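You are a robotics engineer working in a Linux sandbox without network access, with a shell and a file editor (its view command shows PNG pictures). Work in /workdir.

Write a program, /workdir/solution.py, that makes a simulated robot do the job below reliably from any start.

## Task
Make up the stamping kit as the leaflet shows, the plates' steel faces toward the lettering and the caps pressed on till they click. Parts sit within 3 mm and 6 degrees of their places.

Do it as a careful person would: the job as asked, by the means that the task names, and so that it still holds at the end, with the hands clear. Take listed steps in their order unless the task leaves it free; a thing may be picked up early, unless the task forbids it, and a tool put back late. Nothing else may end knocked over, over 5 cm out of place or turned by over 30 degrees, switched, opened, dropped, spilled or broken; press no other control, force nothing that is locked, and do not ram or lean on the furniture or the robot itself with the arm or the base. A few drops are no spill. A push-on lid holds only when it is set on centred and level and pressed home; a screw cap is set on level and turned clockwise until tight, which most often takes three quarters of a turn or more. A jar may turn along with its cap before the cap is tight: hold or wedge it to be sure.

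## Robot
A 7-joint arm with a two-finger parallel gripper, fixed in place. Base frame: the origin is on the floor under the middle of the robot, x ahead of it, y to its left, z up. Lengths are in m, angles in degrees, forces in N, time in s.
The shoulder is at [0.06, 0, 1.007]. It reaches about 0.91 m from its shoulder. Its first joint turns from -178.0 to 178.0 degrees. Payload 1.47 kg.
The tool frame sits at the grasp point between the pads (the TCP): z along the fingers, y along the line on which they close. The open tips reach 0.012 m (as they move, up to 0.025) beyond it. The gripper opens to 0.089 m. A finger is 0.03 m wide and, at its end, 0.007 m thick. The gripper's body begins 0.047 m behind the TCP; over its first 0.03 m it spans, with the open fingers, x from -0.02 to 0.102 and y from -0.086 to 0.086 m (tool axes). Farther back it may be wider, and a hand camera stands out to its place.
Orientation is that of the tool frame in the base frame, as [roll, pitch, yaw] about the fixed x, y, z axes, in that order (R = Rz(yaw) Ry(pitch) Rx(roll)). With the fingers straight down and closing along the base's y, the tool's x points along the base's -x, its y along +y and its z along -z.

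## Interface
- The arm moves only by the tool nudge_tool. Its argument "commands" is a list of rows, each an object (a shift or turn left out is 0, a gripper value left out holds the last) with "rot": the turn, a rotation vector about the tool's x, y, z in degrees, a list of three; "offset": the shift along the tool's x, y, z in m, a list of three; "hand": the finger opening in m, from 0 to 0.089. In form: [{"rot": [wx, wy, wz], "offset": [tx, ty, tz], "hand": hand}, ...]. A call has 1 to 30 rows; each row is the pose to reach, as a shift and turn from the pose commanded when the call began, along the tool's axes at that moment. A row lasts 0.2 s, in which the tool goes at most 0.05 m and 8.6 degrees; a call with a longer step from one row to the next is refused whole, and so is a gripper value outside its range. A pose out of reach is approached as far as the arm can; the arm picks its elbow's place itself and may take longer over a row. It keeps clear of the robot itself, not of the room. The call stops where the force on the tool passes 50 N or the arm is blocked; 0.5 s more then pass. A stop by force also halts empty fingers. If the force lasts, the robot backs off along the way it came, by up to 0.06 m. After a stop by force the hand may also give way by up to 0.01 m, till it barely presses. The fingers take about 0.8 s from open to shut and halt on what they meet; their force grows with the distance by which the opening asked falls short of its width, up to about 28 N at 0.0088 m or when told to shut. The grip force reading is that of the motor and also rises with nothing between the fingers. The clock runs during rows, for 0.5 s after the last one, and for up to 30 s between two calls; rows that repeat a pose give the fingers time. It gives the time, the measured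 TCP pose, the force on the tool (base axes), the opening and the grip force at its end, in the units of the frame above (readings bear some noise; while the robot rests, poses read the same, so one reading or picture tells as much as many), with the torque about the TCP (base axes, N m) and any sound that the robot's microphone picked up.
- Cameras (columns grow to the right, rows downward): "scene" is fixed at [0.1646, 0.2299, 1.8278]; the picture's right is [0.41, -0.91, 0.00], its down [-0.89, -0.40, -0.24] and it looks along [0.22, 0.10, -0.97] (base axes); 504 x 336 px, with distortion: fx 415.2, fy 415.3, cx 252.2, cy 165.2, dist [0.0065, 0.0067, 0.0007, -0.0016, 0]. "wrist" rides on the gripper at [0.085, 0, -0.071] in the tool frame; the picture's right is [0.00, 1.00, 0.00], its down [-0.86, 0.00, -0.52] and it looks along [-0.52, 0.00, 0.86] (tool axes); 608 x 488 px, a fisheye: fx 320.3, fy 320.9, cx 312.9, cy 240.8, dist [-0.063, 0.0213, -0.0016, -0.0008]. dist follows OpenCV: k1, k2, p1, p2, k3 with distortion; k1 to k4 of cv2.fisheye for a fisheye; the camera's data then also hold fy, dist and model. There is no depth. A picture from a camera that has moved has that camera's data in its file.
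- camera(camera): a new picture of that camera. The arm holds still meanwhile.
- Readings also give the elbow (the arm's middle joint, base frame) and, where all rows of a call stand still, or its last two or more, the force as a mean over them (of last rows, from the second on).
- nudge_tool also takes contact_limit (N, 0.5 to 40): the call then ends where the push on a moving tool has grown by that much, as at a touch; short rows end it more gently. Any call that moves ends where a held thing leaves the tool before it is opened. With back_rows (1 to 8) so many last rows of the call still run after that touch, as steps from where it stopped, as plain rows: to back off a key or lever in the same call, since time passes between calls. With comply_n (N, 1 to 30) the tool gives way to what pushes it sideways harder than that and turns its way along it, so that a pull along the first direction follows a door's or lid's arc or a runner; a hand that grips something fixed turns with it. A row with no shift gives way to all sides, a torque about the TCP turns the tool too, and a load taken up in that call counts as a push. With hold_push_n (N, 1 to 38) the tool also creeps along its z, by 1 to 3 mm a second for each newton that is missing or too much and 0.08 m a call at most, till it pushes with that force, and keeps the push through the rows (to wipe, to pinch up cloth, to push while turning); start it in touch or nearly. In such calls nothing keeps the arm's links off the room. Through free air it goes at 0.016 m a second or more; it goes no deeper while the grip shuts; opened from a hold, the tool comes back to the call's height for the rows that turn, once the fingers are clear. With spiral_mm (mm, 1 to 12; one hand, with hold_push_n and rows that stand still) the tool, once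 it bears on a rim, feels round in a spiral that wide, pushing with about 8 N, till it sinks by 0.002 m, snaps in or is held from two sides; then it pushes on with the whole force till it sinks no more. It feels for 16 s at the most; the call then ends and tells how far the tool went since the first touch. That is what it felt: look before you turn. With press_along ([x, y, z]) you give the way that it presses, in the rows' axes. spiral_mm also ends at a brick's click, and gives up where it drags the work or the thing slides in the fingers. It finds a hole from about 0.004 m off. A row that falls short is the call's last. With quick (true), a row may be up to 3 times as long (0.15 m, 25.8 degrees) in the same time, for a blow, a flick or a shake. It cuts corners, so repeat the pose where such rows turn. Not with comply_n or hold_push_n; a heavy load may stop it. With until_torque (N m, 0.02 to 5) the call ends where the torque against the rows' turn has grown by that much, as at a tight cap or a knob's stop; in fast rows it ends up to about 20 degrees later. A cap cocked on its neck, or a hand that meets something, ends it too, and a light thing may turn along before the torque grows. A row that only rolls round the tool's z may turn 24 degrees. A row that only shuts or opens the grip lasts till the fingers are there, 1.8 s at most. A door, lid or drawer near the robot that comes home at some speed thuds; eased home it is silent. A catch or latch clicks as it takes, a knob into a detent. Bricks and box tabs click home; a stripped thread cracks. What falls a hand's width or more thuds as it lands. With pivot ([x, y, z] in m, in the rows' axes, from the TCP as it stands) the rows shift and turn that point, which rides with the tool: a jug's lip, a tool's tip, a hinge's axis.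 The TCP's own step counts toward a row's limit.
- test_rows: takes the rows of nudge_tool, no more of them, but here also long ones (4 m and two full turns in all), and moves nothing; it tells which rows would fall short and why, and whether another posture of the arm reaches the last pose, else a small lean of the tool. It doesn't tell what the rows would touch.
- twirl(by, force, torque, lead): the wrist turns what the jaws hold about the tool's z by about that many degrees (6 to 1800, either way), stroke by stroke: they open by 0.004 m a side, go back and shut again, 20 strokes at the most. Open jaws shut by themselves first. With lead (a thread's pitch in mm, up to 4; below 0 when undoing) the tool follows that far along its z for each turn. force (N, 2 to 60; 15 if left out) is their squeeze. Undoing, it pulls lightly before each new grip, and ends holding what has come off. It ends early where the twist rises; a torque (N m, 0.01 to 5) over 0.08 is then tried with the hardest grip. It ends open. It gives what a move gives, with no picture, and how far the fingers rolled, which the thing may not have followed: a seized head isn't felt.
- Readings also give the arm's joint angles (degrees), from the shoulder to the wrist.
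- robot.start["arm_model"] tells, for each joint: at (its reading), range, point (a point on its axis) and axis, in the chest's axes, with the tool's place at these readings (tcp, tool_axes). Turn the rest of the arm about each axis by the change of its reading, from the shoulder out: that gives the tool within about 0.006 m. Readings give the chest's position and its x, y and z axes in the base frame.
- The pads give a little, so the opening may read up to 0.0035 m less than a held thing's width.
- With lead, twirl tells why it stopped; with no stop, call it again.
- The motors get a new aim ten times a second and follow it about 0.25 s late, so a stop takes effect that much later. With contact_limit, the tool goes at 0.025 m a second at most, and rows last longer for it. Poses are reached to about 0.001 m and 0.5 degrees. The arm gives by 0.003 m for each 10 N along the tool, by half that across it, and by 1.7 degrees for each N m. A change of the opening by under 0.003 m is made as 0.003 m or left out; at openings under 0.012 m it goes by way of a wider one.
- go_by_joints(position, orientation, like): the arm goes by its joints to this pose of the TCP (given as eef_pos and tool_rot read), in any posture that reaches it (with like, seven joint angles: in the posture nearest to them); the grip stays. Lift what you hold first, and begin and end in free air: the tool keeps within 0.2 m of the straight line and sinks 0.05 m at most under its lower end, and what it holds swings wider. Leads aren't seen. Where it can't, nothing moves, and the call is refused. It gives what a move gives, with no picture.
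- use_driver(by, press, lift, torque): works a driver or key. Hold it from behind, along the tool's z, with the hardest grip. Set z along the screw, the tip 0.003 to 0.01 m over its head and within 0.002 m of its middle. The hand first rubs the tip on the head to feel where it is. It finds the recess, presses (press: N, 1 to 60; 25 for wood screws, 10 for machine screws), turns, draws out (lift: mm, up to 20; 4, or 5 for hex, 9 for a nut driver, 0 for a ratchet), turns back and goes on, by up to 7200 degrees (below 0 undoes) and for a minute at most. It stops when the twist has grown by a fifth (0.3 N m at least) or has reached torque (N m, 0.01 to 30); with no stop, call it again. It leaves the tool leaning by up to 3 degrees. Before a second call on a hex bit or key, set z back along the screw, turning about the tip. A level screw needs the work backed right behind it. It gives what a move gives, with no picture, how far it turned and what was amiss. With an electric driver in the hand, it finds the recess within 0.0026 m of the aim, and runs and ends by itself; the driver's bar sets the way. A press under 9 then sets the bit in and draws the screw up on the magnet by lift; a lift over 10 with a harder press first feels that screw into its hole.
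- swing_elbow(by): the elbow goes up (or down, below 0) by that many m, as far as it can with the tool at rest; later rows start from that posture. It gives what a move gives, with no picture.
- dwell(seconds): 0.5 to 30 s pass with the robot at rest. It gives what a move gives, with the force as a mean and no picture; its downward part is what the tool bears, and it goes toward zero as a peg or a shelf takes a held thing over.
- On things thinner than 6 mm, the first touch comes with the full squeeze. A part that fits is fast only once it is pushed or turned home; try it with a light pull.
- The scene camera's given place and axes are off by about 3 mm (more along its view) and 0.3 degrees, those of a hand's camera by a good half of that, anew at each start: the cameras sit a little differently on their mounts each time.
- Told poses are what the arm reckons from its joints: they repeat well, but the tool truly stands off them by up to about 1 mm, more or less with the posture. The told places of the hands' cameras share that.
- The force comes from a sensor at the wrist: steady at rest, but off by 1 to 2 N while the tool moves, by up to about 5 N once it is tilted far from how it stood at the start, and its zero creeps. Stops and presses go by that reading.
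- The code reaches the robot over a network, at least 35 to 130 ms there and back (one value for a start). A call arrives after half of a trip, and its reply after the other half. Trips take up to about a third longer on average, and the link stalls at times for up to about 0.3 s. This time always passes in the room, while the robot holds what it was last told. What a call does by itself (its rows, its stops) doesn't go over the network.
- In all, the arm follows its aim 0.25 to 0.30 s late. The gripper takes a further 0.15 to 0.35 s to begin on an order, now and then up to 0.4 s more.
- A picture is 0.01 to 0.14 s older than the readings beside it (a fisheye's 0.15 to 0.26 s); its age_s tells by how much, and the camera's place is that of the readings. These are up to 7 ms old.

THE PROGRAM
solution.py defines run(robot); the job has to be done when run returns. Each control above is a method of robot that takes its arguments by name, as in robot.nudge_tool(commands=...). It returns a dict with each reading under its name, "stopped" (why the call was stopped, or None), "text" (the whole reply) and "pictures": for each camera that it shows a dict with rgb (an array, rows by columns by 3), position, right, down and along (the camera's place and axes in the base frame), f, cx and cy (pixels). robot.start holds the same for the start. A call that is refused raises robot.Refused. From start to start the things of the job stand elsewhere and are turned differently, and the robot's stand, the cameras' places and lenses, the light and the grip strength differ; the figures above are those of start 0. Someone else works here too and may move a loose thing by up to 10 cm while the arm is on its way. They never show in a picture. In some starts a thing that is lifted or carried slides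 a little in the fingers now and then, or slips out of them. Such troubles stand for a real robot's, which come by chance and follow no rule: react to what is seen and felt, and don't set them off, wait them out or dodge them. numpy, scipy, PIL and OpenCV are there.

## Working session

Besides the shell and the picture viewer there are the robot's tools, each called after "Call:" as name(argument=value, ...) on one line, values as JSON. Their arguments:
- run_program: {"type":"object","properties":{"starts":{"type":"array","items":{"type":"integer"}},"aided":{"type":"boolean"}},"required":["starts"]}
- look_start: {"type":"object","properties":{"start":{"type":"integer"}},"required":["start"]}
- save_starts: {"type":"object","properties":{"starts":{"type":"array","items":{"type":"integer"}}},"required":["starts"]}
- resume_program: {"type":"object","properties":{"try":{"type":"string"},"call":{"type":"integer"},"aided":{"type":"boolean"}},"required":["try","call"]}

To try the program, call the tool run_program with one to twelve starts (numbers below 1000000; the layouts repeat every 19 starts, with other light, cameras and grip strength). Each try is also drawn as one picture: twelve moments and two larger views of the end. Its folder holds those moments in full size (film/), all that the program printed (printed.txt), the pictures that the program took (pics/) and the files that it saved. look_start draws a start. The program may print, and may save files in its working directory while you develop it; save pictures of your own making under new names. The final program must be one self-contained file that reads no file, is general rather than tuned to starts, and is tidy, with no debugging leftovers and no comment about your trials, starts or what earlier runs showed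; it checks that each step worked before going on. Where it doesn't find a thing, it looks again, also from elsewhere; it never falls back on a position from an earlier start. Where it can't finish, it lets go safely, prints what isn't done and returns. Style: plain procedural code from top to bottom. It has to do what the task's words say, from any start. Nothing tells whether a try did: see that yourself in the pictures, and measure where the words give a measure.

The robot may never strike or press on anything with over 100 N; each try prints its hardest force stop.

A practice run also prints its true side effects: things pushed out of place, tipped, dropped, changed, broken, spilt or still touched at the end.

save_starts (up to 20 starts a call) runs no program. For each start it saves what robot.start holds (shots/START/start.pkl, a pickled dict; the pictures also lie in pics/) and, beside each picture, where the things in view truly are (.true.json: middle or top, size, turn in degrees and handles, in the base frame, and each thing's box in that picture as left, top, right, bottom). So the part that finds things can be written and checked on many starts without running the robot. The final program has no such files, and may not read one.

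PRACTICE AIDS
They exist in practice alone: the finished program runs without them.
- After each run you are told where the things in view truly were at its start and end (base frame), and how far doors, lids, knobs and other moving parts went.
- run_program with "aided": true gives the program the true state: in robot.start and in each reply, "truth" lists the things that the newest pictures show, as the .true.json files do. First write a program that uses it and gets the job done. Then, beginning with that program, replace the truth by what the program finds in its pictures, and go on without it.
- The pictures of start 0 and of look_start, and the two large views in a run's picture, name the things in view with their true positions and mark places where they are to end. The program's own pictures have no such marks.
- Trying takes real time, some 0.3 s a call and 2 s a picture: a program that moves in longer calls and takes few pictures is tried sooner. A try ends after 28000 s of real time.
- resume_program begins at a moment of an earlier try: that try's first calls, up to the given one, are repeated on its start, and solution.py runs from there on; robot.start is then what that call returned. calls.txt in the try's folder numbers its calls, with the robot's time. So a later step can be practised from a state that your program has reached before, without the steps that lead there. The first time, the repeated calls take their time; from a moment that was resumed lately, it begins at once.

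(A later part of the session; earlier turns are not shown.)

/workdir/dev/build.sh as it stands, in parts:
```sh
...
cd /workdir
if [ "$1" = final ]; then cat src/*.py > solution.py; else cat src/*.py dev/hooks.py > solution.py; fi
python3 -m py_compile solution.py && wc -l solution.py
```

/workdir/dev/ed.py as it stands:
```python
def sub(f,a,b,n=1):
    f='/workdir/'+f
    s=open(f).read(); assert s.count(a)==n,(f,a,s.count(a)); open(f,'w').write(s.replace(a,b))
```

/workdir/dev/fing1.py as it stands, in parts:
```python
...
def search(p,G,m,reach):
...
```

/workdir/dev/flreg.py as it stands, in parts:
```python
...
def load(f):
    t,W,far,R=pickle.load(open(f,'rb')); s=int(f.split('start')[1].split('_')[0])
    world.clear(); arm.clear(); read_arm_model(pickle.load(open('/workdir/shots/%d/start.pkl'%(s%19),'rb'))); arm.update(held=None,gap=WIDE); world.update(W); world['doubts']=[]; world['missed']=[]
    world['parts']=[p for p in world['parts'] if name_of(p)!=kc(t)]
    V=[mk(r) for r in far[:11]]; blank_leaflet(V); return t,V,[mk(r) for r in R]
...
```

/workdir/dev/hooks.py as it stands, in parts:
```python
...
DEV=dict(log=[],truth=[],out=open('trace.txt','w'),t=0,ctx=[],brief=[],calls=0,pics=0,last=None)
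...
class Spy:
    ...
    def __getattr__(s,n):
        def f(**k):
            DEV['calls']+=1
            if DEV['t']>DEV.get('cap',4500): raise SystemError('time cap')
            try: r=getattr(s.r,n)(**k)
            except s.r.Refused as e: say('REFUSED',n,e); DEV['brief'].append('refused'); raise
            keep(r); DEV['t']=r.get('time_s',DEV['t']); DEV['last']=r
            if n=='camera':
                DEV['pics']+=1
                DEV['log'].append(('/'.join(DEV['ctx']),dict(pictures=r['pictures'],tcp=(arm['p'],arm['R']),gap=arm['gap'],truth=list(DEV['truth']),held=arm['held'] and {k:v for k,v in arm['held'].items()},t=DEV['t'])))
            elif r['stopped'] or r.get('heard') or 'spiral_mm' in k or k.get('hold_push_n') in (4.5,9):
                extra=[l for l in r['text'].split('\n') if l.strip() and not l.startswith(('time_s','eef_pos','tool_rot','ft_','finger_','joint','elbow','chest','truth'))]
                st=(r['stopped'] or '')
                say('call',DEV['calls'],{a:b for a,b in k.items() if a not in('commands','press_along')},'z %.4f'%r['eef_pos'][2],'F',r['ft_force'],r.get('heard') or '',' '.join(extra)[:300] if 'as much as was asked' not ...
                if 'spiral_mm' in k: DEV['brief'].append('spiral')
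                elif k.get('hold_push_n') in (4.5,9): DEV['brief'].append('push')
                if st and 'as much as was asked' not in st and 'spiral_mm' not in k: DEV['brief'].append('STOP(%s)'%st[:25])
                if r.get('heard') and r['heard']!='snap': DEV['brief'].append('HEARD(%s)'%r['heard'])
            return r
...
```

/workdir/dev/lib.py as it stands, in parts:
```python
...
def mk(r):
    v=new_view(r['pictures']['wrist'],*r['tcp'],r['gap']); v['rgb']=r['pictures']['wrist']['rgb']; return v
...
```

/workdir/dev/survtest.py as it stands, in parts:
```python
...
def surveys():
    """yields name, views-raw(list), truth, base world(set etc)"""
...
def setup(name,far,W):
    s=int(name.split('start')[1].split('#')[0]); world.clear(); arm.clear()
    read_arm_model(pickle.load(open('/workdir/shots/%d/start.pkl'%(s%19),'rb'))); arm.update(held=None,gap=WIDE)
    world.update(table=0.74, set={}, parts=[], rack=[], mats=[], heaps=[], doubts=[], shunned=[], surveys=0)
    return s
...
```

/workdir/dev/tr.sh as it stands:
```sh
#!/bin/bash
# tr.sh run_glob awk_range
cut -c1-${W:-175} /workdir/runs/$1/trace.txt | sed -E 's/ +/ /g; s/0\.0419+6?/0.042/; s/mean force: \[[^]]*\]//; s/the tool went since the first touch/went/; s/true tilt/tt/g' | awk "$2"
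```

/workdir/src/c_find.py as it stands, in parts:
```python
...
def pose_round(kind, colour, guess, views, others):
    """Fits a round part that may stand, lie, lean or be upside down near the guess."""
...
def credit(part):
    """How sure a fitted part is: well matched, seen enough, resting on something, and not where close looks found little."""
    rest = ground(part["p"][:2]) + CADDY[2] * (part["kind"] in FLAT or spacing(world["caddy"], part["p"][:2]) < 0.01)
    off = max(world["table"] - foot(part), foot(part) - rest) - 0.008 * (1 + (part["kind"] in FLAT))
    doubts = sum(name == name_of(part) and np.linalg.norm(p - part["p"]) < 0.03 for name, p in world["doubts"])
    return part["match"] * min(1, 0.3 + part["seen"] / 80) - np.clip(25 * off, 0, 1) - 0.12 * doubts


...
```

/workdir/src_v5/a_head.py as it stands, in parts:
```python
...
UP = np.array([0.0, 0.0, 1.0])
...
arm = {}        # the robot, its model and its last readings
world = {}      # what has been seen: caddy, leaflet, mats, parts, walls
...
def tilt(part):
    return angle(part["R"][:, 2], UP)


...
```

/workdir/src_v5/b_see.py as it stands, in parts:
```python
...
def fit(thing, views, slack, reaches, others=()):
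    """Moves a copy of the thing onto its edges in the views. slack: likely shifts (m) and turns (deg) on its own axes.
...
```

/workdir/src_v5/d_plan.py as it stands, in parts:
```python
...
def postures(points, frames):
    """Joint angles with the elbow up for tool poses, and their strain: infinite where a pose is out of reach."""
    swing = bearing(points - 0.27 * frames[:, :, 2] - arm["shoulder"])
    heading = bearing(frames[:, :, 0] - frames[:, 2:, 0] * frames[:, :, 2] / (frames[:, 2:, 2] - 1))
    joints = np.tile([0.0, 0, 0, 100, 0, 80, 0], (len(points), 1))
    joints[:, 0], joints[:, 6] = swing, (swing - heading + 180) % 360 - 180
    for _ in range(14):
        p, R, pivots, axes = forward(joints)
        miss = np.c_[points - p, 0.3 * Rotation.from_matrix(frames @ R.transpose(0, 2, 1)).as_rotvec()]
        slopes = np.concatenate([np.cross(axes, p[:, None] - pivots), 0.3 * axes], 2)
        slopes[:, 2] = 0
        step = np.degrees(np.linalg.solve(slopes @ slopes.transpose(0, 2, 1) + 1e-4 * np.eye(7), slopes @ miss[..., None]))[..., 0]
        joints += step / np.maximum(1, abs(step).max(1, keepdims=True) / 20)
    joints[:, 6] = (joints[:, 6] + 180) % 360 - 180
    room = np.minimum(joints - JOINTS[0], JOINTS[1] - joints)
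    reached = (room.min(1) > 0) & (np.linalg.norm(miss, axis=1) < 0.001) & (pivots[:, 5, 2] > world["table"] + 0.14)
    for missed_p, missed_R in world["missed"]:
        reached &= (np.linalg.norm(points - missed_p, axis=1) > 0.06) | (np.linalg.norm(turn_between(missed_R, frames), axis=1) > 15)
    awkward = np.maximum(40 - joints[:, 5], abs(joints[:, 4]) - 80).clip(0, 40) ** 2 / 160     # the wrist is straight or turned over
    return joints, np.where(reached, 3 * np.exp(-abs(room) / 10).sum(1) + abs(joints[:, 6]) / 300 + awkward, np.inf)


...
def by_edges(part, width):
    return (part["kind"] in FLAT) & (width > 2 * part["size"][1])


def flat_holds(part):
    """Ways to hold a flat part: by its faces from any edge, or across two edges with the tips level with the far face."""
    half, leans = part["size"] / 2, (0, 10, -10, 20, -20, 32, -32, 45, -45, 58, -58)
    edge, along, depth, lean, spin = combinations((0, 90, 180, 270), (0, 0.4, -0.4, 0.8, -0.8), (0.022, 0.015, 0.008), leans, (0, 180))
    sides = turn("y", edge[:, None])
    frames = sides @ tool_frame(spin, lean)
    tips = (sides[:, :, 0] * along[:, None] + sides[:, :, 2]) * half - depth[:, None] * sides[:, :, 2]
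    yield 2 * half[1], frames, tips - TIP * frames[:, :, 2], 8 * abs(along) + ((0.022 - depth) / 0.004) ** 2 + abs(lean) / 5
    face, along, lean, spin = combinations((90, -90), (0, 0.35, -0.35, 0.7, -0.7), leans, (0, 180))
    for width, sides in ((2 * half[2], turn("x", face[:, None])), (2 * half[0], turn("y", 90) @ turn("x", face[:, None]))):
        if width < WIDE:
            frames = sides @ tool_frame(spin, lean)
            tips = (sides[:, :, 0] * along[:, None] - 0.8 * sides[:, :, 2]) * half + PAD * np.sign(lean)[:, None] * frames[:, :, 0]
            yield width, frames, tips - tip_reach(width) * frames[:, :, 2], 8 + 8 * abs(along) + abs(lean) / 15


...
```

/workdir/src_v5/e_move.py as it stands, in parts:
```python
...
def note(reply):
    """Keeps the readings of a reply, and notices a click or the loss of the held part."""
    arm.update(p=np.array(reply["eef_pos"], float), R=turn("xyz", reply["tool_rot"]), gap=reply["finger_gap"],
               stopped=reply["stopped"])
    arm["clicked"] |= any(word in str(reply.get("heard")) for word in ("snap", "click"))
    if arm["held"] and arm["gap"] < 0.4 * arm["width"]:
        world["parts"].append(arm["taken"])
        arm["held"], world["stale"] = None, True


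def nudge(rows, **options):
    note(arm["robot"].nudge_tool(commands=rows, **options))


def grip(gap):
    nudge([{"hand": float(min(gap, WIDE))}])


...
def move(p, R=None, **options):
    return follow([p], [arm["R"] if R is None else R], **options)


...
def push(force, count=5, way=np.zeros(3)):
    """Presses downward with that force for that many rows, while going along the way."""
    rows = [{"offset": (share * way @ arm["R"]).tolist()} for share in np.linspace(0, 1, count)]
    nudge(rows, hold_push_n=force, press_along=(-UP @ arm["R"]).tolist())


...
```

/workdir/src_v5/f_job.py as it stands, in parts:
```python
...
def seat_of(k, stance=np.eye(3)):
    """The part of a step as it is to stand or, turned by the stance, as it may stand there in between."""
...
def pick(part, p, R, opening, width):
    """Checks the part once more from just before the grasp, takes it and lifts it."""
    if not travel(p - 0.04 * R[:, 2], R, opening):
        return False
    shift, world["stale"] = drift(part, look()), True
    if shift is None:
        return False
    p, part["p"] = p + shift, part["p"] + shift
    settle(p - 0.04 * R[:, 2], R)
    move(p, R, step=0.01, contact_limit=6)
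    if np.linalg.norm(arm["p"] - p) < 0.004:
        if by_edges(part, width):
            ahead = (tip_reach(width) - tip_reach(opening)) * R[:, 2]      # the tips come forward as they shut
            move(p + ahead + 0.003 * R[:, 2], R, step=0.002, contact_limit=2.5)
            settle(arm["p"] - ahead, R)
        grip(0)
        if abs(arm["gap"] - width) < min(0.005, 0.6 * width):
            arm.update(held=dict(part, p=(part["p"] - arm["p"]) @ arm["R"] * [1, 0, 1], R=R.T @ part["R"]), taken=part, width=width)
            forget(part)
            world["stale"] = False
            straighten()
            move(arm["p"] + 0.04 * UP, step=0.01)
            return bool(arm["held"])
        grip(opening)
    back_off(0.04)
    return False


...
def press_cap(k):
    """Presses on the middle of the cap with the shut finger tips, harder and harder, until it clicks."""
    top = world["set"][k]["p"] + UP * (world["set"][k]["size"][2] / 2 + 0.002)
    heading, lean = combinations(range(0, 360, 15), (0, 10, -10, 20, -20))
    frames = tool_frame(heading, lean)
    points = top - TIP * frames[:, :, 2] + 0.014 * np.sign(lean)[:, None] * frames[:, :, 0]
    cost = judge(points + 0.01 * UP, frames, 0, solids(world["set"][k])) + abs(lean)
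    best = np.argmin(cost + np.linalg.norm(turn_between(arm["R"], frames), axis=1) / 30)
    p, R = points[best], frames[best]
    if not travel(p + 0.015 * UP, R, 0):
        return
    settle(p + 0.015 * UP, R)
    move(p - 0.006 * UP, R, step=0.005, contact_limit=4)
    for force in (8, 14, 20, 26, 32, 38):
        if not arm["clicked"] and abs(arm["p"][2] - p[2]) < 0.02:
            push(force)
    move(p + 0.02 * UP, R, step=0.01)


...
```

```bash
cd /workdir; python3 - <<'E'
import glob,re,numpy as np
from collections import defaultdict
D=defaultdict(list)
for f in sorted(glob.glob('runs/0[12][0-9]_*/trace.txt')):
    if int(f[5:8])<16: continue
    for l in open(f):
        m=re.search(r'final (\d+) (\w+) \[([^]]*)\] (\S+) (\S+)',l)
        if m:
            e=np.array(m[3].split(),float)
            if np.linalg.norm(e)<8: D[m[2]].append([*e,np.linalg.norm(e),min(float(m[4]),180-float(m[4])),f[5:18],m[1]])
for k,v in D.items():
    a=np.array([r[:5] for r in v],float); print(k,len(a),'mean',a.mean(0).round(2),'max abs',abs(a).max(0).round(1),'p90',np.percentile(a[:,3],90).round(1))
    for r in sorted(v,key=lambda r:-r[3])[:3]: print('    ',np.round(r[:5],1),r[5:])
E
grep -h -A3 "inspect 1[0-6]" runs/02[05]*/trace.txt | grep -E "examine|inspect" | cut -c1-150
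```

```text
plate 85 mean [ 0.01 -0.31  0.    0.96  0.08] max abs [1.5 2.2 0.  2.3 3. ] p90 1.6
     [ 0.6 -2.2  0.   2.3  2. ] ['018_start9/tr', '15']
     [1.  2.  0.  2.2 2. ] ['021_start108/', '14']
     [ 0. -2.  0.  2.  0.] ['021_start109/', '13']
barrel 54 mean [-0.57  0.04  0.    0.96  0.  ] max abs [1.5 2.5 0.  2.5 0. ] p90 1.5
     [-0.5  2.5  0.   2.5  0. ] ['023_start118/', '2']
     [-0.9  1.4  0.   1.7  0. ] ['020_start102/', '0']
     [-1.5  0.6  0.   1.6  0. ] ['020_start104/', '2']
head 52 mean [-0.55  0.07  0.    0.99  0.  ] max abs [2.6 1.6 0.  2.6 0. ] p90 1.6
     [-2.6 -0.   0.   2.6  0. ] ['023_start117/', '3']
     [-1.9  1.4  0.   2.4  0. ] ['020_start102/', '3']
     [-1.5 -1.6  0.   2.2  0. ] ['020_start95/t', '5']
cap 20 mean [-0.5   0.14  0.    0.92  0.  ] max abs [1.2 2.5 0.  2.5 0. ] p90 1.3
     [-0.5  2.5  0.   2.5  0. ] ['023_start118/', '8']
     [-1.   1.2  0.   1.6  0. ] ['020_start102/', '8']
     [-0.8 -1.   0.   1.3  0. ] ['020_start95/t', '8']
polish 72 mean [-0.21  0.35  0.    1.13  0.  ] max abs [2.  1.9 0.  2.6 0. ] p90 1.8
     [-2.  -1.6  0.   2.6  0. ] ['023_start114/', '12']
     [-1.5 -1.6  0.   2.2  0. ] ['025_start133/', '11']
     [-0.6  1.9  0.   2.   0. ] ['025_start138/', '12']
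scraper 18 mean [ 0.41 -0.02  0.    1.17  0.  ] max abs [1.7 1.3 0.  1.8 0. ] p90 1.6
     [-1.3  1.3  0.   1.8  0. ] ['020_start95/t', '16']
     [ 1.7 -0.3  0.   1.7  0. ] ['025_start138/', '16']
     [-1.6  0.1  0.   1.6  0. ] ['023_start117/', '16']
1286.5  inspect 15
1299.5   examine True gold plate [0.524 -0.066 0.792] tilt 0 m 0.84 n 124 | err [ 0.8 -0.2  1. ] true tilt 0 dyaw 0
1221.0  inspect 16
1237.0   examine True gold plate [0.468 -0.019 0.792] tilt 1 m 0.79 n 126 | err [0.6 0.7 1. ] true tilt 0 dyaw -0
1145.1  inspect 16
1155.9   examine True gold plate [0.585 0.113 0.793] tilt 1 m 0.86 n 129 | err [ 0.7 -0.   1.6] true tilt 0 dyaw 0
2219.7  inspect 16
2246.6   examine True orange scraper [0.536 0.397 0.798] tilt 90 m 0.80 n 188 | err [-0.1 -0.2  0.4] true tilt 90 dyaw -0
2591.1  inspect 16
2606.2   examine True gold plate [0.528 0.370 0.792] tilt 0 m 0.87 n 125 | err [-0.1  0.7  1.1] true tilt 0 dyaw 0
1395.8  inspect 16
1412.0   examine True gold plate [0.535 0.370 0.792] tilt 5 m 0.86 n 187 | err [-0.1  0.8  1.1] true tilt 5 dyaw 0
1726.0  inspect 15
```

```bash
cd /workdir; python3 - <<'E'
exec(open('/workdir/dev/ed.py').read())
sub('src/f_job.py','''        grip(0)
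        if abs(arm["gap"] - width) < min(0.005, 0.6 * width):''','''        grip((width - 0.01) * by_edges(part, width))
        if abs(arm["gap"] - width) < min(0.005, 0.6 * width):''')
sub('src/f_job.py','''            move(arm["p"] + 0.04 * UP, step=0.01)
            return bool(arm["held"])''','''            move(arm["p"] + 0.04 * UP, step=0.01)
            if by_edges(part, width):
                grip(0)
            return bool(arm["held"])''')
sub('src/f_job.py','''    for force in (8, 14, 20, 26, 32, 38):
        if not arm["clicked"] and abs(arm["p"][2] - p[2]) < 0.02:
            push(force)
    move(p + 0.02 * UP, R, step=0.01)''','''    for _ in range(14):
        if not arm["clicked"] and arm["force"] < 42:
            nudge([{"offset": (-0.0014 * UP @ R).tolist()}] * 2)        # the arm gives, so each step adds about 5 N
    move(p + 0.03 * UP, R, step=0.01)''')
sub('src/e_move.py','''               stopped=reply["stopped"])''','''               force=reply["ft_force"][2], stopped=reply["stopped"])''')
sub('src/d_plan.py','''8 + 8 * abs(along) + abs(lean) / 15''','''8 + 8 * abs(along) + (lean / 22) ** 2''')
sub('dev/hooks.py','''or k.get('hold_push_n') in (4.5,9):
                extra''','''or k.get('hold_push_n') in (4.5,9) or DEV['ctx'][-1:]==['press_cap']:
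                extra''')
E
grep -n "push(" src/*.py; dev/build.sh
```

```text
src/e_move.py:48:def push(force, count=5, way=np.zeros(3)):
src/f_job.py:189:            push(5, int(np.linalg.norm(way) / 0.006), way)
src/f_job.py:254:        push(9 * gentle, 8)
1752 solution.py
```

Call:
run_program(starts=[168,170,159], aided=true)

```text
start 168: the program ran to its end; ended at 1191 s after 709 calls; force stops 0; side effects: none; picture: runs/026_start168/film.png
truly, at the start (base frame, m): stamping caddy middle [0.524, 0.271, 0.755], turned 57.0 degrees; teal stamper barrel middle [0.793, 0.115, 0.768], turned -45.0 degrees; silicone head middle [0.636, 0.082, 0.761], turned 7.0 degrees; purple stamper barrel middle [0.836, 0.072, 0.768], turned -45.0 degrees; silicone head middle [0.674, 0.019, 0.761], turned 32.0 degrees; pink stamper barrel middle [0.751, 0.157, 0.768], turned -45.0 degrees; silicone head middle [0.748, -0.016, 0.761], turned -45.0 degrees; white mini polish middle [0.428, 0.384, 0.769], turned 58.0 degrees; gold mini polish middle [0.23, 0.458, 0.777], turned -42.0 degrees; red mini polish middle [0.333, 0.366, 0.777], turned -42.0 degrees; green mini polish middle [0.264, 0.427, 0.777], turned -42.0 degrees; blue backed plate middle [0.36, 0.499, 0.785], turned -42.0 degrees; yellow backed plate middle [0.405, 0.55, 0.785], turned -42.0 degrees; red backed plate middle [0.382, 0.524, 0.785], turned -42.0 degrees; plain scraper middle [0.337, 0.474, 0.773], turned -42.0 degrees; stamper cap middle [0.707, 0.113, 0.762], turned -45.0 degrees
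truly, at the end (base frame, m): stamping caddy middle [0.524, 0.271, 0.755], turned 57.0 degrees; teal stamper barrel middle [0.501, 0.313, 0.774], turned -30.0 degrees; purple stamper barrel middle [0.529, 0.356, 0.774], turned 149.0 degrees; pink stamper barrel middle [0.555, 0.397, 0.774], turned -11.0 degrees; white mini polish middle [0.562, 0.252, 0.783], turned 33.0 degrees; gold mini polish middle [0.584, 0.286, 0.783], turned -117.0 degrees; red mini polish middle [0.606, 0.322, 0.783], turned -38.0 degrees; green mini polish middle [0.627, 0.355, 0.783], turned -28.0 degrees; blue backed plate middle [0.433, 0.241, 0.791], turned 57.0 degrees; yellow backed plate middle [0.46, 0.223, 0.791], turned 58.0 degrees; red backed plate middle [0.487, 0.205, 0.791], turned 57.0 degrees; plain scraper middle [0.515, 0.171, 0.779], turned 57.0 degrees; stamper cap middle [0.529, 0.356, 0.8], turned -1.0 degrees; stamper cap middle [0.501, 0.313, 0.8], turned 39.0 degrees; stamper cap middle [0.555, 0.397, 0.8], turned 100.0 degrees
The kit is made up.
S17 |15 p noconfirm |16 REDO |13
VERDICT ok worst 1.9
cpu 92 real 1075 sim 1191 calls 709 pics 112

start 170: the program ran to its end; ended at 4501 s after 2103 calls; force stops 0; side effects: none; picture: runs/026_start170/film.png
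truly, at the start (base frame, m): stamping caddy middle [0.555, 0.35, 0.755], turned -45.0 degrees; teal stamper barrel middle [0.793, 0.185, 0.768], turned -45.0 degrees; silicone head middle [0.661, 0.22, 0.756], turned 155.0 degrees; purple stamper barrel middle [0.882, 0.122, 0.765], turned -108.0 degrees; silicone head middle [0.706, 0.098, 0.761], turned -45.0 degrees; pink stamper barrel middle [0.654, 0.115, 0.768], turned -35.0 degrees; silicone head middle [0.748, 0.055, 0.761], turned -45.0 degrees; white mini polish middle [0.479, 0.517, 0.771], turned -125.0 degrees; gold mini polish middle [0.21, 0.529, 0.777], turned 64.0 degrees; red mini polish middle [0.337, 0.499, 0.777], turned -171.0 degrees; green mini polish middle [0.267, 0.502, 0.777], turned -46.0 degrees; blue backed plate middle [0.367, 0.567, 0.785], turned -46.0 degrees; yellow backed plate middle [0.416, 0.614, 0.785], turned -46.0 degrees; red backed plate middle [0.391, 0.591, 0.785], turned -46.0 degrees; plain scraper middle [0.343, 0.543, 0.773], turned -46.0 degrees; stamper cap middle [0.684, 0.048, 0.759], turned -123.0 degrees
truly, at the end (base frame, m): stamping caddy middle [0.555, 0.35, 0.755], turned -45.0 degrees; teal stamper barrel middle [0.601, 0.363, 0.774], turned -23.0 degrees; purple stamper barrel middle [0.636, 0.328, 0.774], turned -97.0 degrees; pink stamper barrel middle [0.672, 0.292, 0.774], turned -62.0 degrees; white mini polish middle [0.528, 0.318, 0.783], turned 17.0 degrees; gold mini polish middle [0.557, 0.29, 0.783], turned -89.0 degrees; red mini polish middle [0.586, 0.26, 0.783], turned 100.0 degrees; green mini polish middle [0.614, 0.231, 0.783], turned -154.0 degrees; blue backed plate middle [0.545, 0.446, 0.791], turned -45.0 degrees;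 yellow backed plate middle [0.387, 0.598, 0.799], turned -46.0 degrees; red backed plate middle [0.389, 0.59, 0.785], turned -46.0 degrees; plain scraper middle [0.459, 0.381, 0.779], turned -45.0 degrees; stamper cap middle [0.672, 0.292, 0.8], turned 151.0 degrees; stamper cap middle [0.636, 0.328, 0.8], turned 9.0 degrees; stamper cap middle [0.601, 0.363, 0.8], turned -84.0 degrees; parts board middle [0.75, 0.141, 0.744], turned -45.0 degrees
S17 |1 stage |5 stage |8 stage p |9 stage |13 STOP(5: the hel) nopick S17 noconfirm |14 STOP(5: the hel) notravel noinsert S16 face(t18,c2) nopick S16 face(t18,c2) nopick S16 face(t17,c2) nopick S16 face(t17,c2) nopick S16 face(t15,c2) nopick S16 nopick S16 nopick S16 nopick S16 nopick S16 nopick S16 nopick FAILED |15 S16 S16 S16 S16 FAILED |16 S16 REDO |14 nopick S16 nopick S16 nopick
VERDICT ['14:[-219.2   28.6    8. ]/12/-1', '15:[-212.1   56.6   -6. ]/6/-1'] worst 221.2
cpu 728 real 3625 sim 4501 calls 2104 pics 503

start 159: the program ran to its end; ended at 1225 s after 714 calls; force stops 0; side effects: none; picture: runs/026_start159/film.png
truly, at the start (base frame, m): stamping caddy middle [0.494, -0.14, 0.755], turned -91.0 degrees; teal stamper barrel middle [0.56, -0.359, 0.768], turned 47.0 degrees; silicone head middle [0.361, -0.488, 0.753], turned 93.0 degrees; purple stamper barrel middle [0.506, -0.499, 0.768], turned -176.0 degrees; silicone head middle [0.424, -0.434, 0.761], turned -87.0 degrees; pink stamper barrel middle [0.425, -0.351, 0.768], turned -115.0 degrees; silicone head middle [0.427, -0.494, 0.761], turned -87.0 degrees; white mini polish middle [0.436, 0.087, 0.777], turned -12.0 degrees; gold mini polish middle [0.398, 0.287, 0.754], turned 177.0 degrees; red mini polish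 middle [0.378, -0.006, 0.753], turned -2.0 degrees; green mini polish middle [0.398, 0.166, 0.777], turned -93.0 degrees; blue backed plate middle [0.514, 0.138, 0.785], turned -93.0 degrees; yellow backed plate middle [0.582, 0.135, 0.785], turned -93.0 degrees; red backed plate middle [0.548, 0.136, 0.785], turned -93.0 degrees; plain scraper middle [0.48, 0.139, 0.773], turned -93.0 degrees; stamper cap middle [0.485, -0.345, 0.762], turned 67.0 degrees
truly, at the end (base frame, m): stamping caddy middle [0.494, -0.14, 0.755], turned -91.0 degrees; teal stamper barrel middle [0.536, -0.165, 0.774], turned 93.0 degrees; purple stamper barrel middle [0.535, -0.214, 0.774], turned 141.0 degrees; pink stamper barrel middle [0.535, -0.264, 0.774], turned 160.0 degrees; white mini polish middle [0.453, -0.144, 0.783], turned -46.0 degrees; gold mini polish middle [0.452, -0.185, 0.783], turned 121.0 degrees; red mini polish middle [0.451, -0.226, 0.783], turned 120.0 degrees; green mini polish middle [0.451, -0.267, 0.783], turned 153.0 degrees; blue backed plate middle [0.555, -0.065, 0.791], turned -91.0 degrees; yellow backed plate middle [0.523, -0.065, 0.791], turned -91.0 degrees; red backed plate middle [0.491, -0.065, 0.791], turned -91.0 degrees; plain scraper middle [0.449, -0.049, 0.779], turned -91.0 degrees; stamper cap middle [0.535, -0.264, 0.8], turned 49.0 degrees; stamper cap middle [0.536, -0.165, 0.8], turned -152.0 degrees; stamper cap middle [0.535, -0.214, 0.8], turned -43.0 degrees; stamping kit leaflet middle [0.729, -0.058, 0.873], turned -91.0 degrees
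The kit is made up.
S17 |5 stage |8 p |10 stage |11 stage |14 SLID[-0.  0.  4.] |16 REDO |14
VERDICT ok worst 1.6
cpu 103 real 1075 sim 1225 calls 714 pics 115
```

```bash
cd /workdir; W=200 dev/tr.sh 026_start170 '/step 13/,0' | head -64; cat dev/pics.py
```

```text
1051.6 === step 13 ('plate', 'blue') call 587
1069.1 examine True blue plate [0.367 0.567 0.786] tilt 0 m 0.79 n 129 | err [-0.2 0.5 0.8] tt 0 dyaw 0
1069.1 plan 2.2 ('head 134 tilt 0', 'open 0.018 w 0.003', False, 'head 135 tilt 0')
1076.4 drift [ 0.3 -0.2 0. ]
1084.8 call 605 {} z 0.8659 F [0.1, 0.1, -0.2] stopped in row 5: the held thing left the tool; the commanded pose is now the measured one
1084.8 pick False gap 0.0 blue plate [0.367 0.567 0.786] tilt 0 m 0.79 n 129 | err [-2.9 -1.7 0.8] tt 6 dyaw 0
1143.5 SURVEY True mount [ 2.6 0.8 -3.8 0.7 -1. 0.4] caddy m 0.74 err [-0.1 0.6 0.6] dyaw -0.0 leaflet 0.90 mats 2 heaps 1 parts 4 set 13
1143.5 gold plate [0.417 0.615 0.786] tilt 1 m 0.41 n 221 | err [0.6 1.3 1. ] tt 0 dyaw 0
1143.5 orange scraper [0.342 0.544 0.779] tilt 5 m 0.77 n 204 | err [-0.6 1.1 5.9] tt 0 dyaw 0
1176.1 examine True blue plate [0.369 0.569 0.786] tilt 7 m 0.70 n 189 | err [-0.8 0.2 0.7] tt 6 dyaw -0
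1176.1 plan 7.0 ('head 134 tilt 7', 'open 0.012 w 0.003', False, 'head 135 tilt 0')
1191.2 drift [ 0.6 -0.1 0. ]
1201.2 pick True gap 0.0028 blue plate [0.368 0.567 0.826] tilt 0 m 0.70 n 189 | err [-0.2 0. -0.7] tt 0 dyaw 0
1205.6 aim True caddy m 0.74 err [-0.2 0.2 -0.6] dyaw -0.1 held blue plate [0.536 0.438 0.836] tilt 0 m 0.70 n 189 | err [-0.4 -0.4 0. ] tt 0 dyaw 0
1210.1 call 664 {'contact_limit': 2.5} z 0.8475 F [0.2, 0.1, 0.9] touch
1211.4 feel [ 0. -0. -0.2]
1221.7 call 671 {'contact_limit': 2.5} z 0.8313 F [-0.2, 0.0, 0.7] touch
1226.0 confirm None
1226.0 insert True
1246.7 examine True blue plate [0.546 0.448 0.792] tilt 6 m 0.79 n 196 | err [ 0.1 -0.3 1.5] tt 5 dyaw -0
1246.7 plan 0.7 ('head -45 tilt 6', 'open 0.018 w 0.003', False, 'head -45 tilt 0')
1253.7 drift [-0.1 0.1 -0. ]
1263.7 pick True gap 0.0028 blue plate [0.544 0.446 0.833] tilt 0 m 0.79 n 196 | err [-0.3 0.3 -1.5] tt 0 dyaw 0
1266.5 aim True caddy m 0.71 err [-0.4 0.1 -0.6] dyaw 0.0 held blue plate [0.537 0.437 0.836] tilt 0 m 0.79 n 196 | err [-0.2 -0.2 -1. ] tt 0 dyaw 0
1270.8 call 700 {'contact_limit': 2.5} z 0.8477 F [0.0, -0.6, 0.5] touch
1272.1 feel [0. 0. 1.]
1282.3 call 707 {'contact_limit': 2.5} z 0.8316 F [0.1, -0.6, 0.9] touch
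1286.2 confirm blue plate [0.543 0.447 0.792] tilt 0 m 0.87 n 97 | err [-0.8 1.9 0.6] tt 0 dyaw 0
1286.2 insert True
1286.2 === step 14 ('plate', 'gold') call 711
1308.2 examine True gold plate [0.416 0.614 0.786] tilt 1 m 0.81 n 128 | err [-0.2 0.1 0.7] tt 0 dyaw -0
1308.2 plan 3.2 ('head 134 tilt 1', 'open 0.018 w 0.003', False, 'head 135 tilt 0')
1317.8 drift [0.1 0. 0. ]
1325.5 pick True gap 0.0028 gold plate [0.416 0.614 0.825] tilt 1 m 0.81 n 128 | err [ 0.1 0.2 -0.3] tt 1 dyaw -0
1327.4 call 730 {} z 0.9829 F [-0.1, -0.4, 0.0] stopped in row 5: the held thing left the tool; the commanded pose is now the measured one
1327.4 travel failed [0.514, 0.415, 0.875] head 135 tilt 0 [0.403, 0.573, 0.983]
1327.4 insert False
1446.0 SURVEY True mount [ 2.6 0.8 -3.8 0.7 -1. 0.4] caddy m 0.66 err [-0. 0.5 0.6] dyaw -0.0 leaflet 0.87 mats 2 heaps 1 parts 2 set 14
1484.7 examine True gold plate [0.389 0.598 0.798] tilt 18 m 0.78 n 312 | err [0.2 0.2 0.3] tt 18 dyaw 0
1484.7 plan 1.9 ('head 134 tilt 18', 'open 0.018 w 0.003', False, 'head 135 tilt 0')
1493.8 drift [ 0.2 -0.1 0. ]
1507.1 pick False gap 0.0176 gold plate [0.389 0.598 0.798] tilt 18 m 0.78 n 312 | err [0.4 0.1 0.3] tt 18 dyaw 0
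1627.2 SURVEY True mount [ 2.6 0.8 -3.8 0.7 -1. 0.4] caddy m 0.66 err [-0. 0.5 0.6] dyaw -0.0 leaflet 0.90 mats 2 heaps 1 parts 2 set 14
1667.2 examine True gold plate [0.389 0.598 0.798] tilt 18 m 0.76 n 312 | err [0. 0.3 0.4] tt 18 dyaw -0
1667.2 plan 1.9 ('head 134 tilt 18', 'open 0.018 w 0.003', False, 'head 135 tilt 0')
1675.8 drift [ 0.2 -0.1 0. ]
1689.3 pick False gap 0.0176 gold plate [0.389 0.598 0.798] tilt 18 m 0.76 n 312 | err [0.2 0.2 0.4] tt 18 dyaw -0
1807.9 SURVEY True mount [ 2.6 0.8 -3.8 0.7 -1. 0.4] caddy m 0.66 err [0.1 0.4 0.6] dyaw -0.0 leaflet 0.90 mats 2 heaps 1 parts 2 set 14
1846.2 examine True gold plate [0.389 0.598 0.798] tilt 17 m 0.76 n 312 | err [-0.3 0.5 0.4] tt 18 dyaw 0
1846.2 plan 1.9 ('head 134 tilt 17', 'open 0.018 w 0.003', False, 'head 135 tilt 0')
1855.0 drift [ 0.4 -0.3 0. ]
1868.7 pick False gap 0.0183 gold plate [0.389 0.598 0.798] tilt 17 m 0.76 n 312 | err [ 0.1 -0.8 0.4] tt 18 dyaw 0
1988.6 SURVEY True mount [ 2.6 0.8 -3.8 0.7 -1. 0.4] caddy m 0.67 err [0. 0.6 0.6] dyaw -0.0 leaflet 0.88 mats 2 heaps 1 parts 2 set 14
2027.8 examine True gold plate [0.388 0.599 0.798] tilt 17 m 0.76 n 312 | err [-0.6 -0.4 0.5] tt 18 dyaw 0
2027.8 plan 1.8 ('head 134 tilt 17', 'open 0.018 w 0.003', False, 'head 135 tilt 0')
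2036.0 drift [ 0.3 -0.2 0. ]
2049.8 pick False gap 0.0176 gold plate [0.389 0.598 0.798] tilt 17 m 0.76 n 312 | err [ 0.7 -0.6 0.5] tt 16 dyaw 0
2169.6 SURVEY True mount [ 2.6 0.8 -3.8 0.7 -1. 0.4] caddy m 0.67 err [0.1 0.6 0.6] dyaw -0.0 leaflet 0.90 mats 2 heaps 1 parts 2 set 14
2208.4 examine True gold plate [0.388 0.599 0.799] tilt 15 m 0.75 n 312 | err [ 0. -0.4 0.7] tt 16 dyaw -0
2208.4 plan 1.7 ('head 134 tilt 15', 'open 0.018 w 0.003', False, 'head 135 tilt 0')
2217.1 drift [ 0.3 -0.1 0. ]
2230.8 pick False gap 0.0181 gold plate [0.388 0.598 0.799] tilt 15 m 0.75 n 312 | err [0.3 0.5 0.7] tt 15 dyaw -0
2351.2 SURVEY True mount [ 2.6 0.8 -3.8 0.7 -1. 0.4] caddy m 0.66 err [0.1 0.5 0.6] dyaw -0.0 leaflet 0.89 mats 2 heaps 1 parts 2 set 14
2390.4 examine True gold plate [0.388 0.598 0.799] tilt 15 m 0.76 n 312 | err [-0.2 0.5 0.8] tt 15 dyaw -0
exec(open('/workdir/dev/lib.py').read())
def pics(run,times,crop=(30,400,90,530),z=.8):
    L=pickle.load(open('/workdir/runs/%s/log.pkl'%run,'rb')); R=[r for c,r in L if c!='world']; out=[]
    for t in times:
        r=min(R,key=lambda r:abs(r['t']-t)); im=r['pictures']['wrist']['rgb'][crop[0]:crop[1],crop[2]:crop[3],::-1].copy(); cv2.putText(im,'%s %.0f'%(run[9:],r['t']),(5,20),0,.6,(0,255,0),2); out.append(cv2.resize(im,None,fx=z,fy=z,interpolation=cv2.INTER_AREA))
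    return out
ims=[]
for a in sys.argv[1:]:
    run,ts=a.split(':'); ims+=pics(glob.glob('/workdir/runs/'+run)[0].split('/')[-1],[float(t) for t in ts.split(',')])
ims+=[ims[0]*0]*(-len(ims)%4); cv2.imwrite('/tmp/a.png',np.vstack([np.hstack(ims[i:i+4]) for i in range(0,len(ims),4)]))
```

```bash
cd /workdir; python3 - <<'E'
import pickle
L=pickle.load(open('/workdir/runs/026_start170/log.pkl','rb'))
print([(c.split('/')[-2:],round(r['t'])) for c,r in L if c!='world' and 1400<r['t']<1510])
E
python3 dev/pics.py 026_start170:1460,1470,1480,1493
```

```text
[(['survey', 'look_closely'], 1406), (['survey', 'look_closely'], 1416), (['survey', 'look_closely'], 1422), (['survey', 'look_closely'], 1429), (['survey', 'look_closely'], 1440), (['survey', 'look_closely'], 1446), (['examine', 'look_closely'], 1466), (['examine', 'look_closely'], 1478), (['examine', 'look_closely'], 1485), (['do_step', 'pick'], 1494)]
```

View /tmp/a.png

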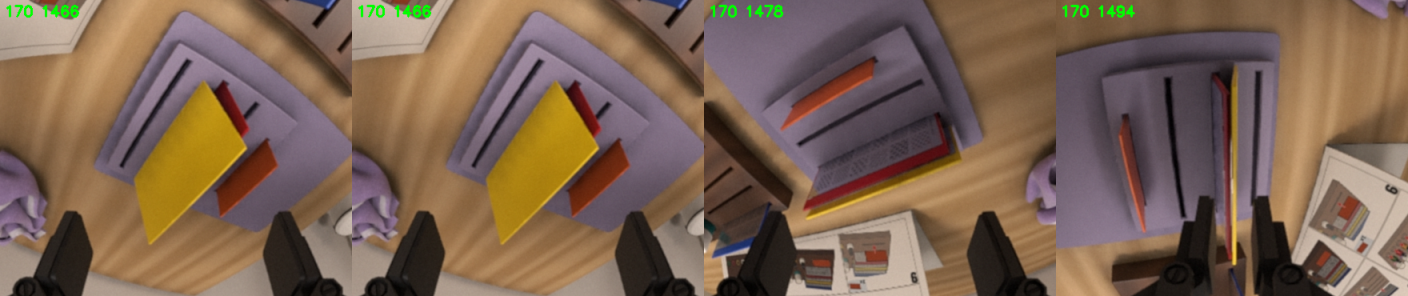

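```bash
cd /workdir; sed -n 60,120p src/d_plan.py; cat > dev/ghost.py <<'E'
exec(open('/workdir/dev/survtest.py').read().split("if __name__")[0])
import re
for name,far,near,T,W in surveys():
    if '#' not in name or not re.search(sys.argv[1],name) or not 3<=len(W['set'])<=9 or len(W['mount'])!=6 or len(near)<3: continue
    setup(name,far,W); world.update(W); N=[mk(r) for r in near[:3]]; s=''
    for k in range(3,9):
        if k-3 not in W['set'] or k+3 in W['set'] and k<6: continue
        seat=seat_of(k); 
        if k>5: seat['p'][2]+=.002*(k not in W['set'])
        oth=[p for j,p in W['set'].items() if j!=k]+W['parts']+[W['caddy']]
        f=fit(seat,N,[0.002] * 3 + [3, 3, 0], (4, 2, 2), oth); g=pose_round(seat['kind'],seat['colour'],seat['p'],N[:2],oth)
        s+=' | %d%s m%.2f n%d c%.2f pr%.2f/%d/%.0f/t%.0f'%(k,'R' if k in W['set'] else 'g',f['match'],f['seen'],credit(f),g['match'],g['seen'],np.linalg.norm(g['p']-seat['p'])*1e3,tilt(g))
    print(name[4:],s,flush=True)
E
timeout 550 python3 dev/ghost.py '^0(1[6-9]|2)'
```

```text
    pieces = finger_blocks(gap) + [block(p, np.eye(3), size) for p, size in HAND]
    return np.vstack([skin(piece, 0.008 + 0.11 * max(0, -piece["p"][2])) for piece in pieces])


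def distance(thing, points):
    """Signed distance of points from a thing."""
    local = (points - thing["p"]) @ thing["R"]
    if thing.get("kind") in ROUND:
        radial = np.hypot(local[:, 0], local[:, 1])
        excess = [np.c_[radial - ends[:, 0].max(), abs(local[:, 2] - (ends[0, 2] + ends[-1, 2]) / 2) - np.ptp(ends[:, 2]) / 2]
                  for ends, _ in thing["sections"]]
    else:
        excess = [abs(local) - thing["size"] / 2]
    return np.min([np.linalg.norm(np.maximum(e, 0), axis=1) + np.minimum(e.max(1), 0) for e in excess], 0)


def solids(but=None):
    """Everything that stands on the table, except the flat mats."""
    things = known_parts() + world["rack"] + world["heaps"] + [world["caddy"], world["leaflet"]]
    return [thing for thing in things if thing is not but]


def ground(places):
    """The height of the table or the mat at places (x, y)."""
    return world["table"] + MAT * np.any([spacing(mat, places) < 0.002 for mat in world["mats"]], 0)


def cell_of(places):
    index = np.round((places[..., :2] - GRID[0, 0]) / CELL).astype(int)
    return tuple(np.moveaxis(np.clip(index, 0, np.array(GRID.shape[:2]) - 1), -1, 0))


def clearances(points, frames, shape, things):
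    """For each tool pose, how far the shape's points stay from the table, the walls, the mats and each of the things."""
    cloud = points[:, None] + shape @ frames.transpose(0, 2, 1)
    gaps = [cloud[..., 2].min(1) - world["table"], world["walls"][cell_of(cloud)].min(1) - 0.02]
    for thing in world["mats"] + things:
        reach = abs(thing["R"]) @ thing["size"] / 2 + 0.03
        near = abs(cloud[..., 2] - thing["p"][2]) < reach[2]
        near[near] = (abs(cloud[near][:, :2] - thing["p"][:2]) < reach[:2]).all(1)
        gap = np.full(near.shape, 0.05)
        gap[near] = distance(thing, cloud[near]) - 0.008 * (thing is world["leaflet"])
        gaps.append(gap.min(1))
    return np.array(gaps).T


def judge(points, frames, gap, things, least=0.001, backs=(0, 0.02, 0.045)):
    """The cost of bringing the hand to each pose along its fingers: infinite where it would touch or not reach."""
    shape, cost = hand_points(gap), np.full(len(points), np.inf)
    able = np.flatnonzero(points[:, 2] + (frames[:, 2] @ shape.T).min(1) > world["table"] + least)
    if len(able):
        cost[able] = postures(points[able], frames[able])[1]
    able = np.flatnonzero(cost < np.inf)
    for chunk in (able[k:k + 200] for k in range(0, len(able), 200)):
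        gaps = np.min([clearances(points[chunk] - back * frames[chunk, :, 2], frames[chunk], shape, things) for back in backs], 0)
        risk = 12 * np.exp(-np.maximum(gaps - least, 0) / 0.004)
        risk[:, 0] *= 0.4
        risk[:, 2:2 + len(world["mats"])] *= 0.4
        cost[chunk] += np.where(gaps.min(1) > least, risk.sum(1), np.inf)
    return cost

start8#2 
start9#1 
start102#1  | 3R m0.92 n97 c0.77 pr1.07/64/1/t0 | 4R m0.87 n96 c0.71 pr1.07/65/1/t0 | 5g m0.04 n82 c-0.12 pr0.15/0/31/t0 | 6g m0.12 n121 c-0.08 pr0.26/34/19/t0 | 7g m0.13 n98 c-0.05 pr0.19/80/35/t159
start103#1  | 3R m0.88 n96 c0.72 pr1.05/64/1/t0 | 4g m0.07 n96 c-0.04 pr1.08/37/50/t0 | 5g m0.11 n96 c-0.01 pr0.21/96/38/t151 | 6g m0.13 n120 c-0.10 pr0.17/63/20/t112
start120#6 
start120#7 
start120#8 
start120#9 
start121#3 
start124#2 
start124#3 
start124#4 
start125#2 
start133#1  | 3R m0.78 n96 c0.62 pr1.03/64/1/t0 | 4g m0.11 n96 c-0.04 pr0.22/96/23/t55 | 5g m0.10 n97 c-0.05 pr0.21/96/30/t51 | 6g m0.09 n124 c-0.12 pr0.15/28/27/t27
start138#2  | 3g m0.05 n96 c-0.08 pr0.16/93/34/t115 | 4g m0.08 n97 c-0.15 pr0.29/90/34/t0 | 5g m0.07 n76 c-0.04 pr0.27/89/33/t149
start138#3  | 3R m0.80 n96 c0.65 pr1.05/64/1/t0 | 4g m0.07 n97 c-0.15 pr0.15/0/51/t0 | 5g m0.10 n76 c-0.04 pr0.29/76/32/t104 | 6g m0.09 n109 c-0.12 pr0.16/46/11/t0
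start138#4  | 3R m0.81 n96 c0.66 pr1.03/64/1/t0 | 4R m0.79 n97 c0.64 pr0.98/64/1/t0 | 5R m0.88 n66 c0.72 pr0.95/38/1/t0 | 6g m0.10 n114 c-0.11 pr0.15/48/12/t43 | 7g m0.07 n114 c-0.18 pr0.24/36/17/t0 | 8g m0.06 n81 c-0.16 pr0.29/37/17/t0
start138#5  | 4R m0.82 n93 c0.67 pr0.99/60/1/t0 | 5R m0.86 n77 c0.70 pr0.71/52/1/t50 | 6R m0.80 n111 c0.60 pr0.98/73/1/t0 | 7g m0.07 n115 c-0.17 pr1.00/61/49/t0 | 8g m0.04 n72 c-0.22 pr0.21/18/20/t70
start142#1  | 4R m0.83 n97 c0.68 pr1.01/64/1/t0 | 5R m0.83 n97 c0.68 pr1.05/65/1/t0 | 6R m0.74 n115 c0.55 pr0.94/77/0/t0 | 7g m0.12 n116 c-0.09 pr0.27/47/14/t0 | 8g m0.11 n121 c-0.12 pr0.17/65/20/t142
start144#1  | 6R m0.77 n112 c0.57 pr1.00/68/1/t0 | 7R m0.81 n109 c0.61 pr0.98/74/1/t0 | 8R m0.71 n107 c0.51 pr0.94/79/0/t0
start144#2  | 6R m0.77 n117 c0.58 pr1.00/73/1/t0 | 7R m0.80 n113 c0.60 pr0.94/78/1/t0 | 8R m0.70 n106 c0.50 pr0.92/73/0/t0
```

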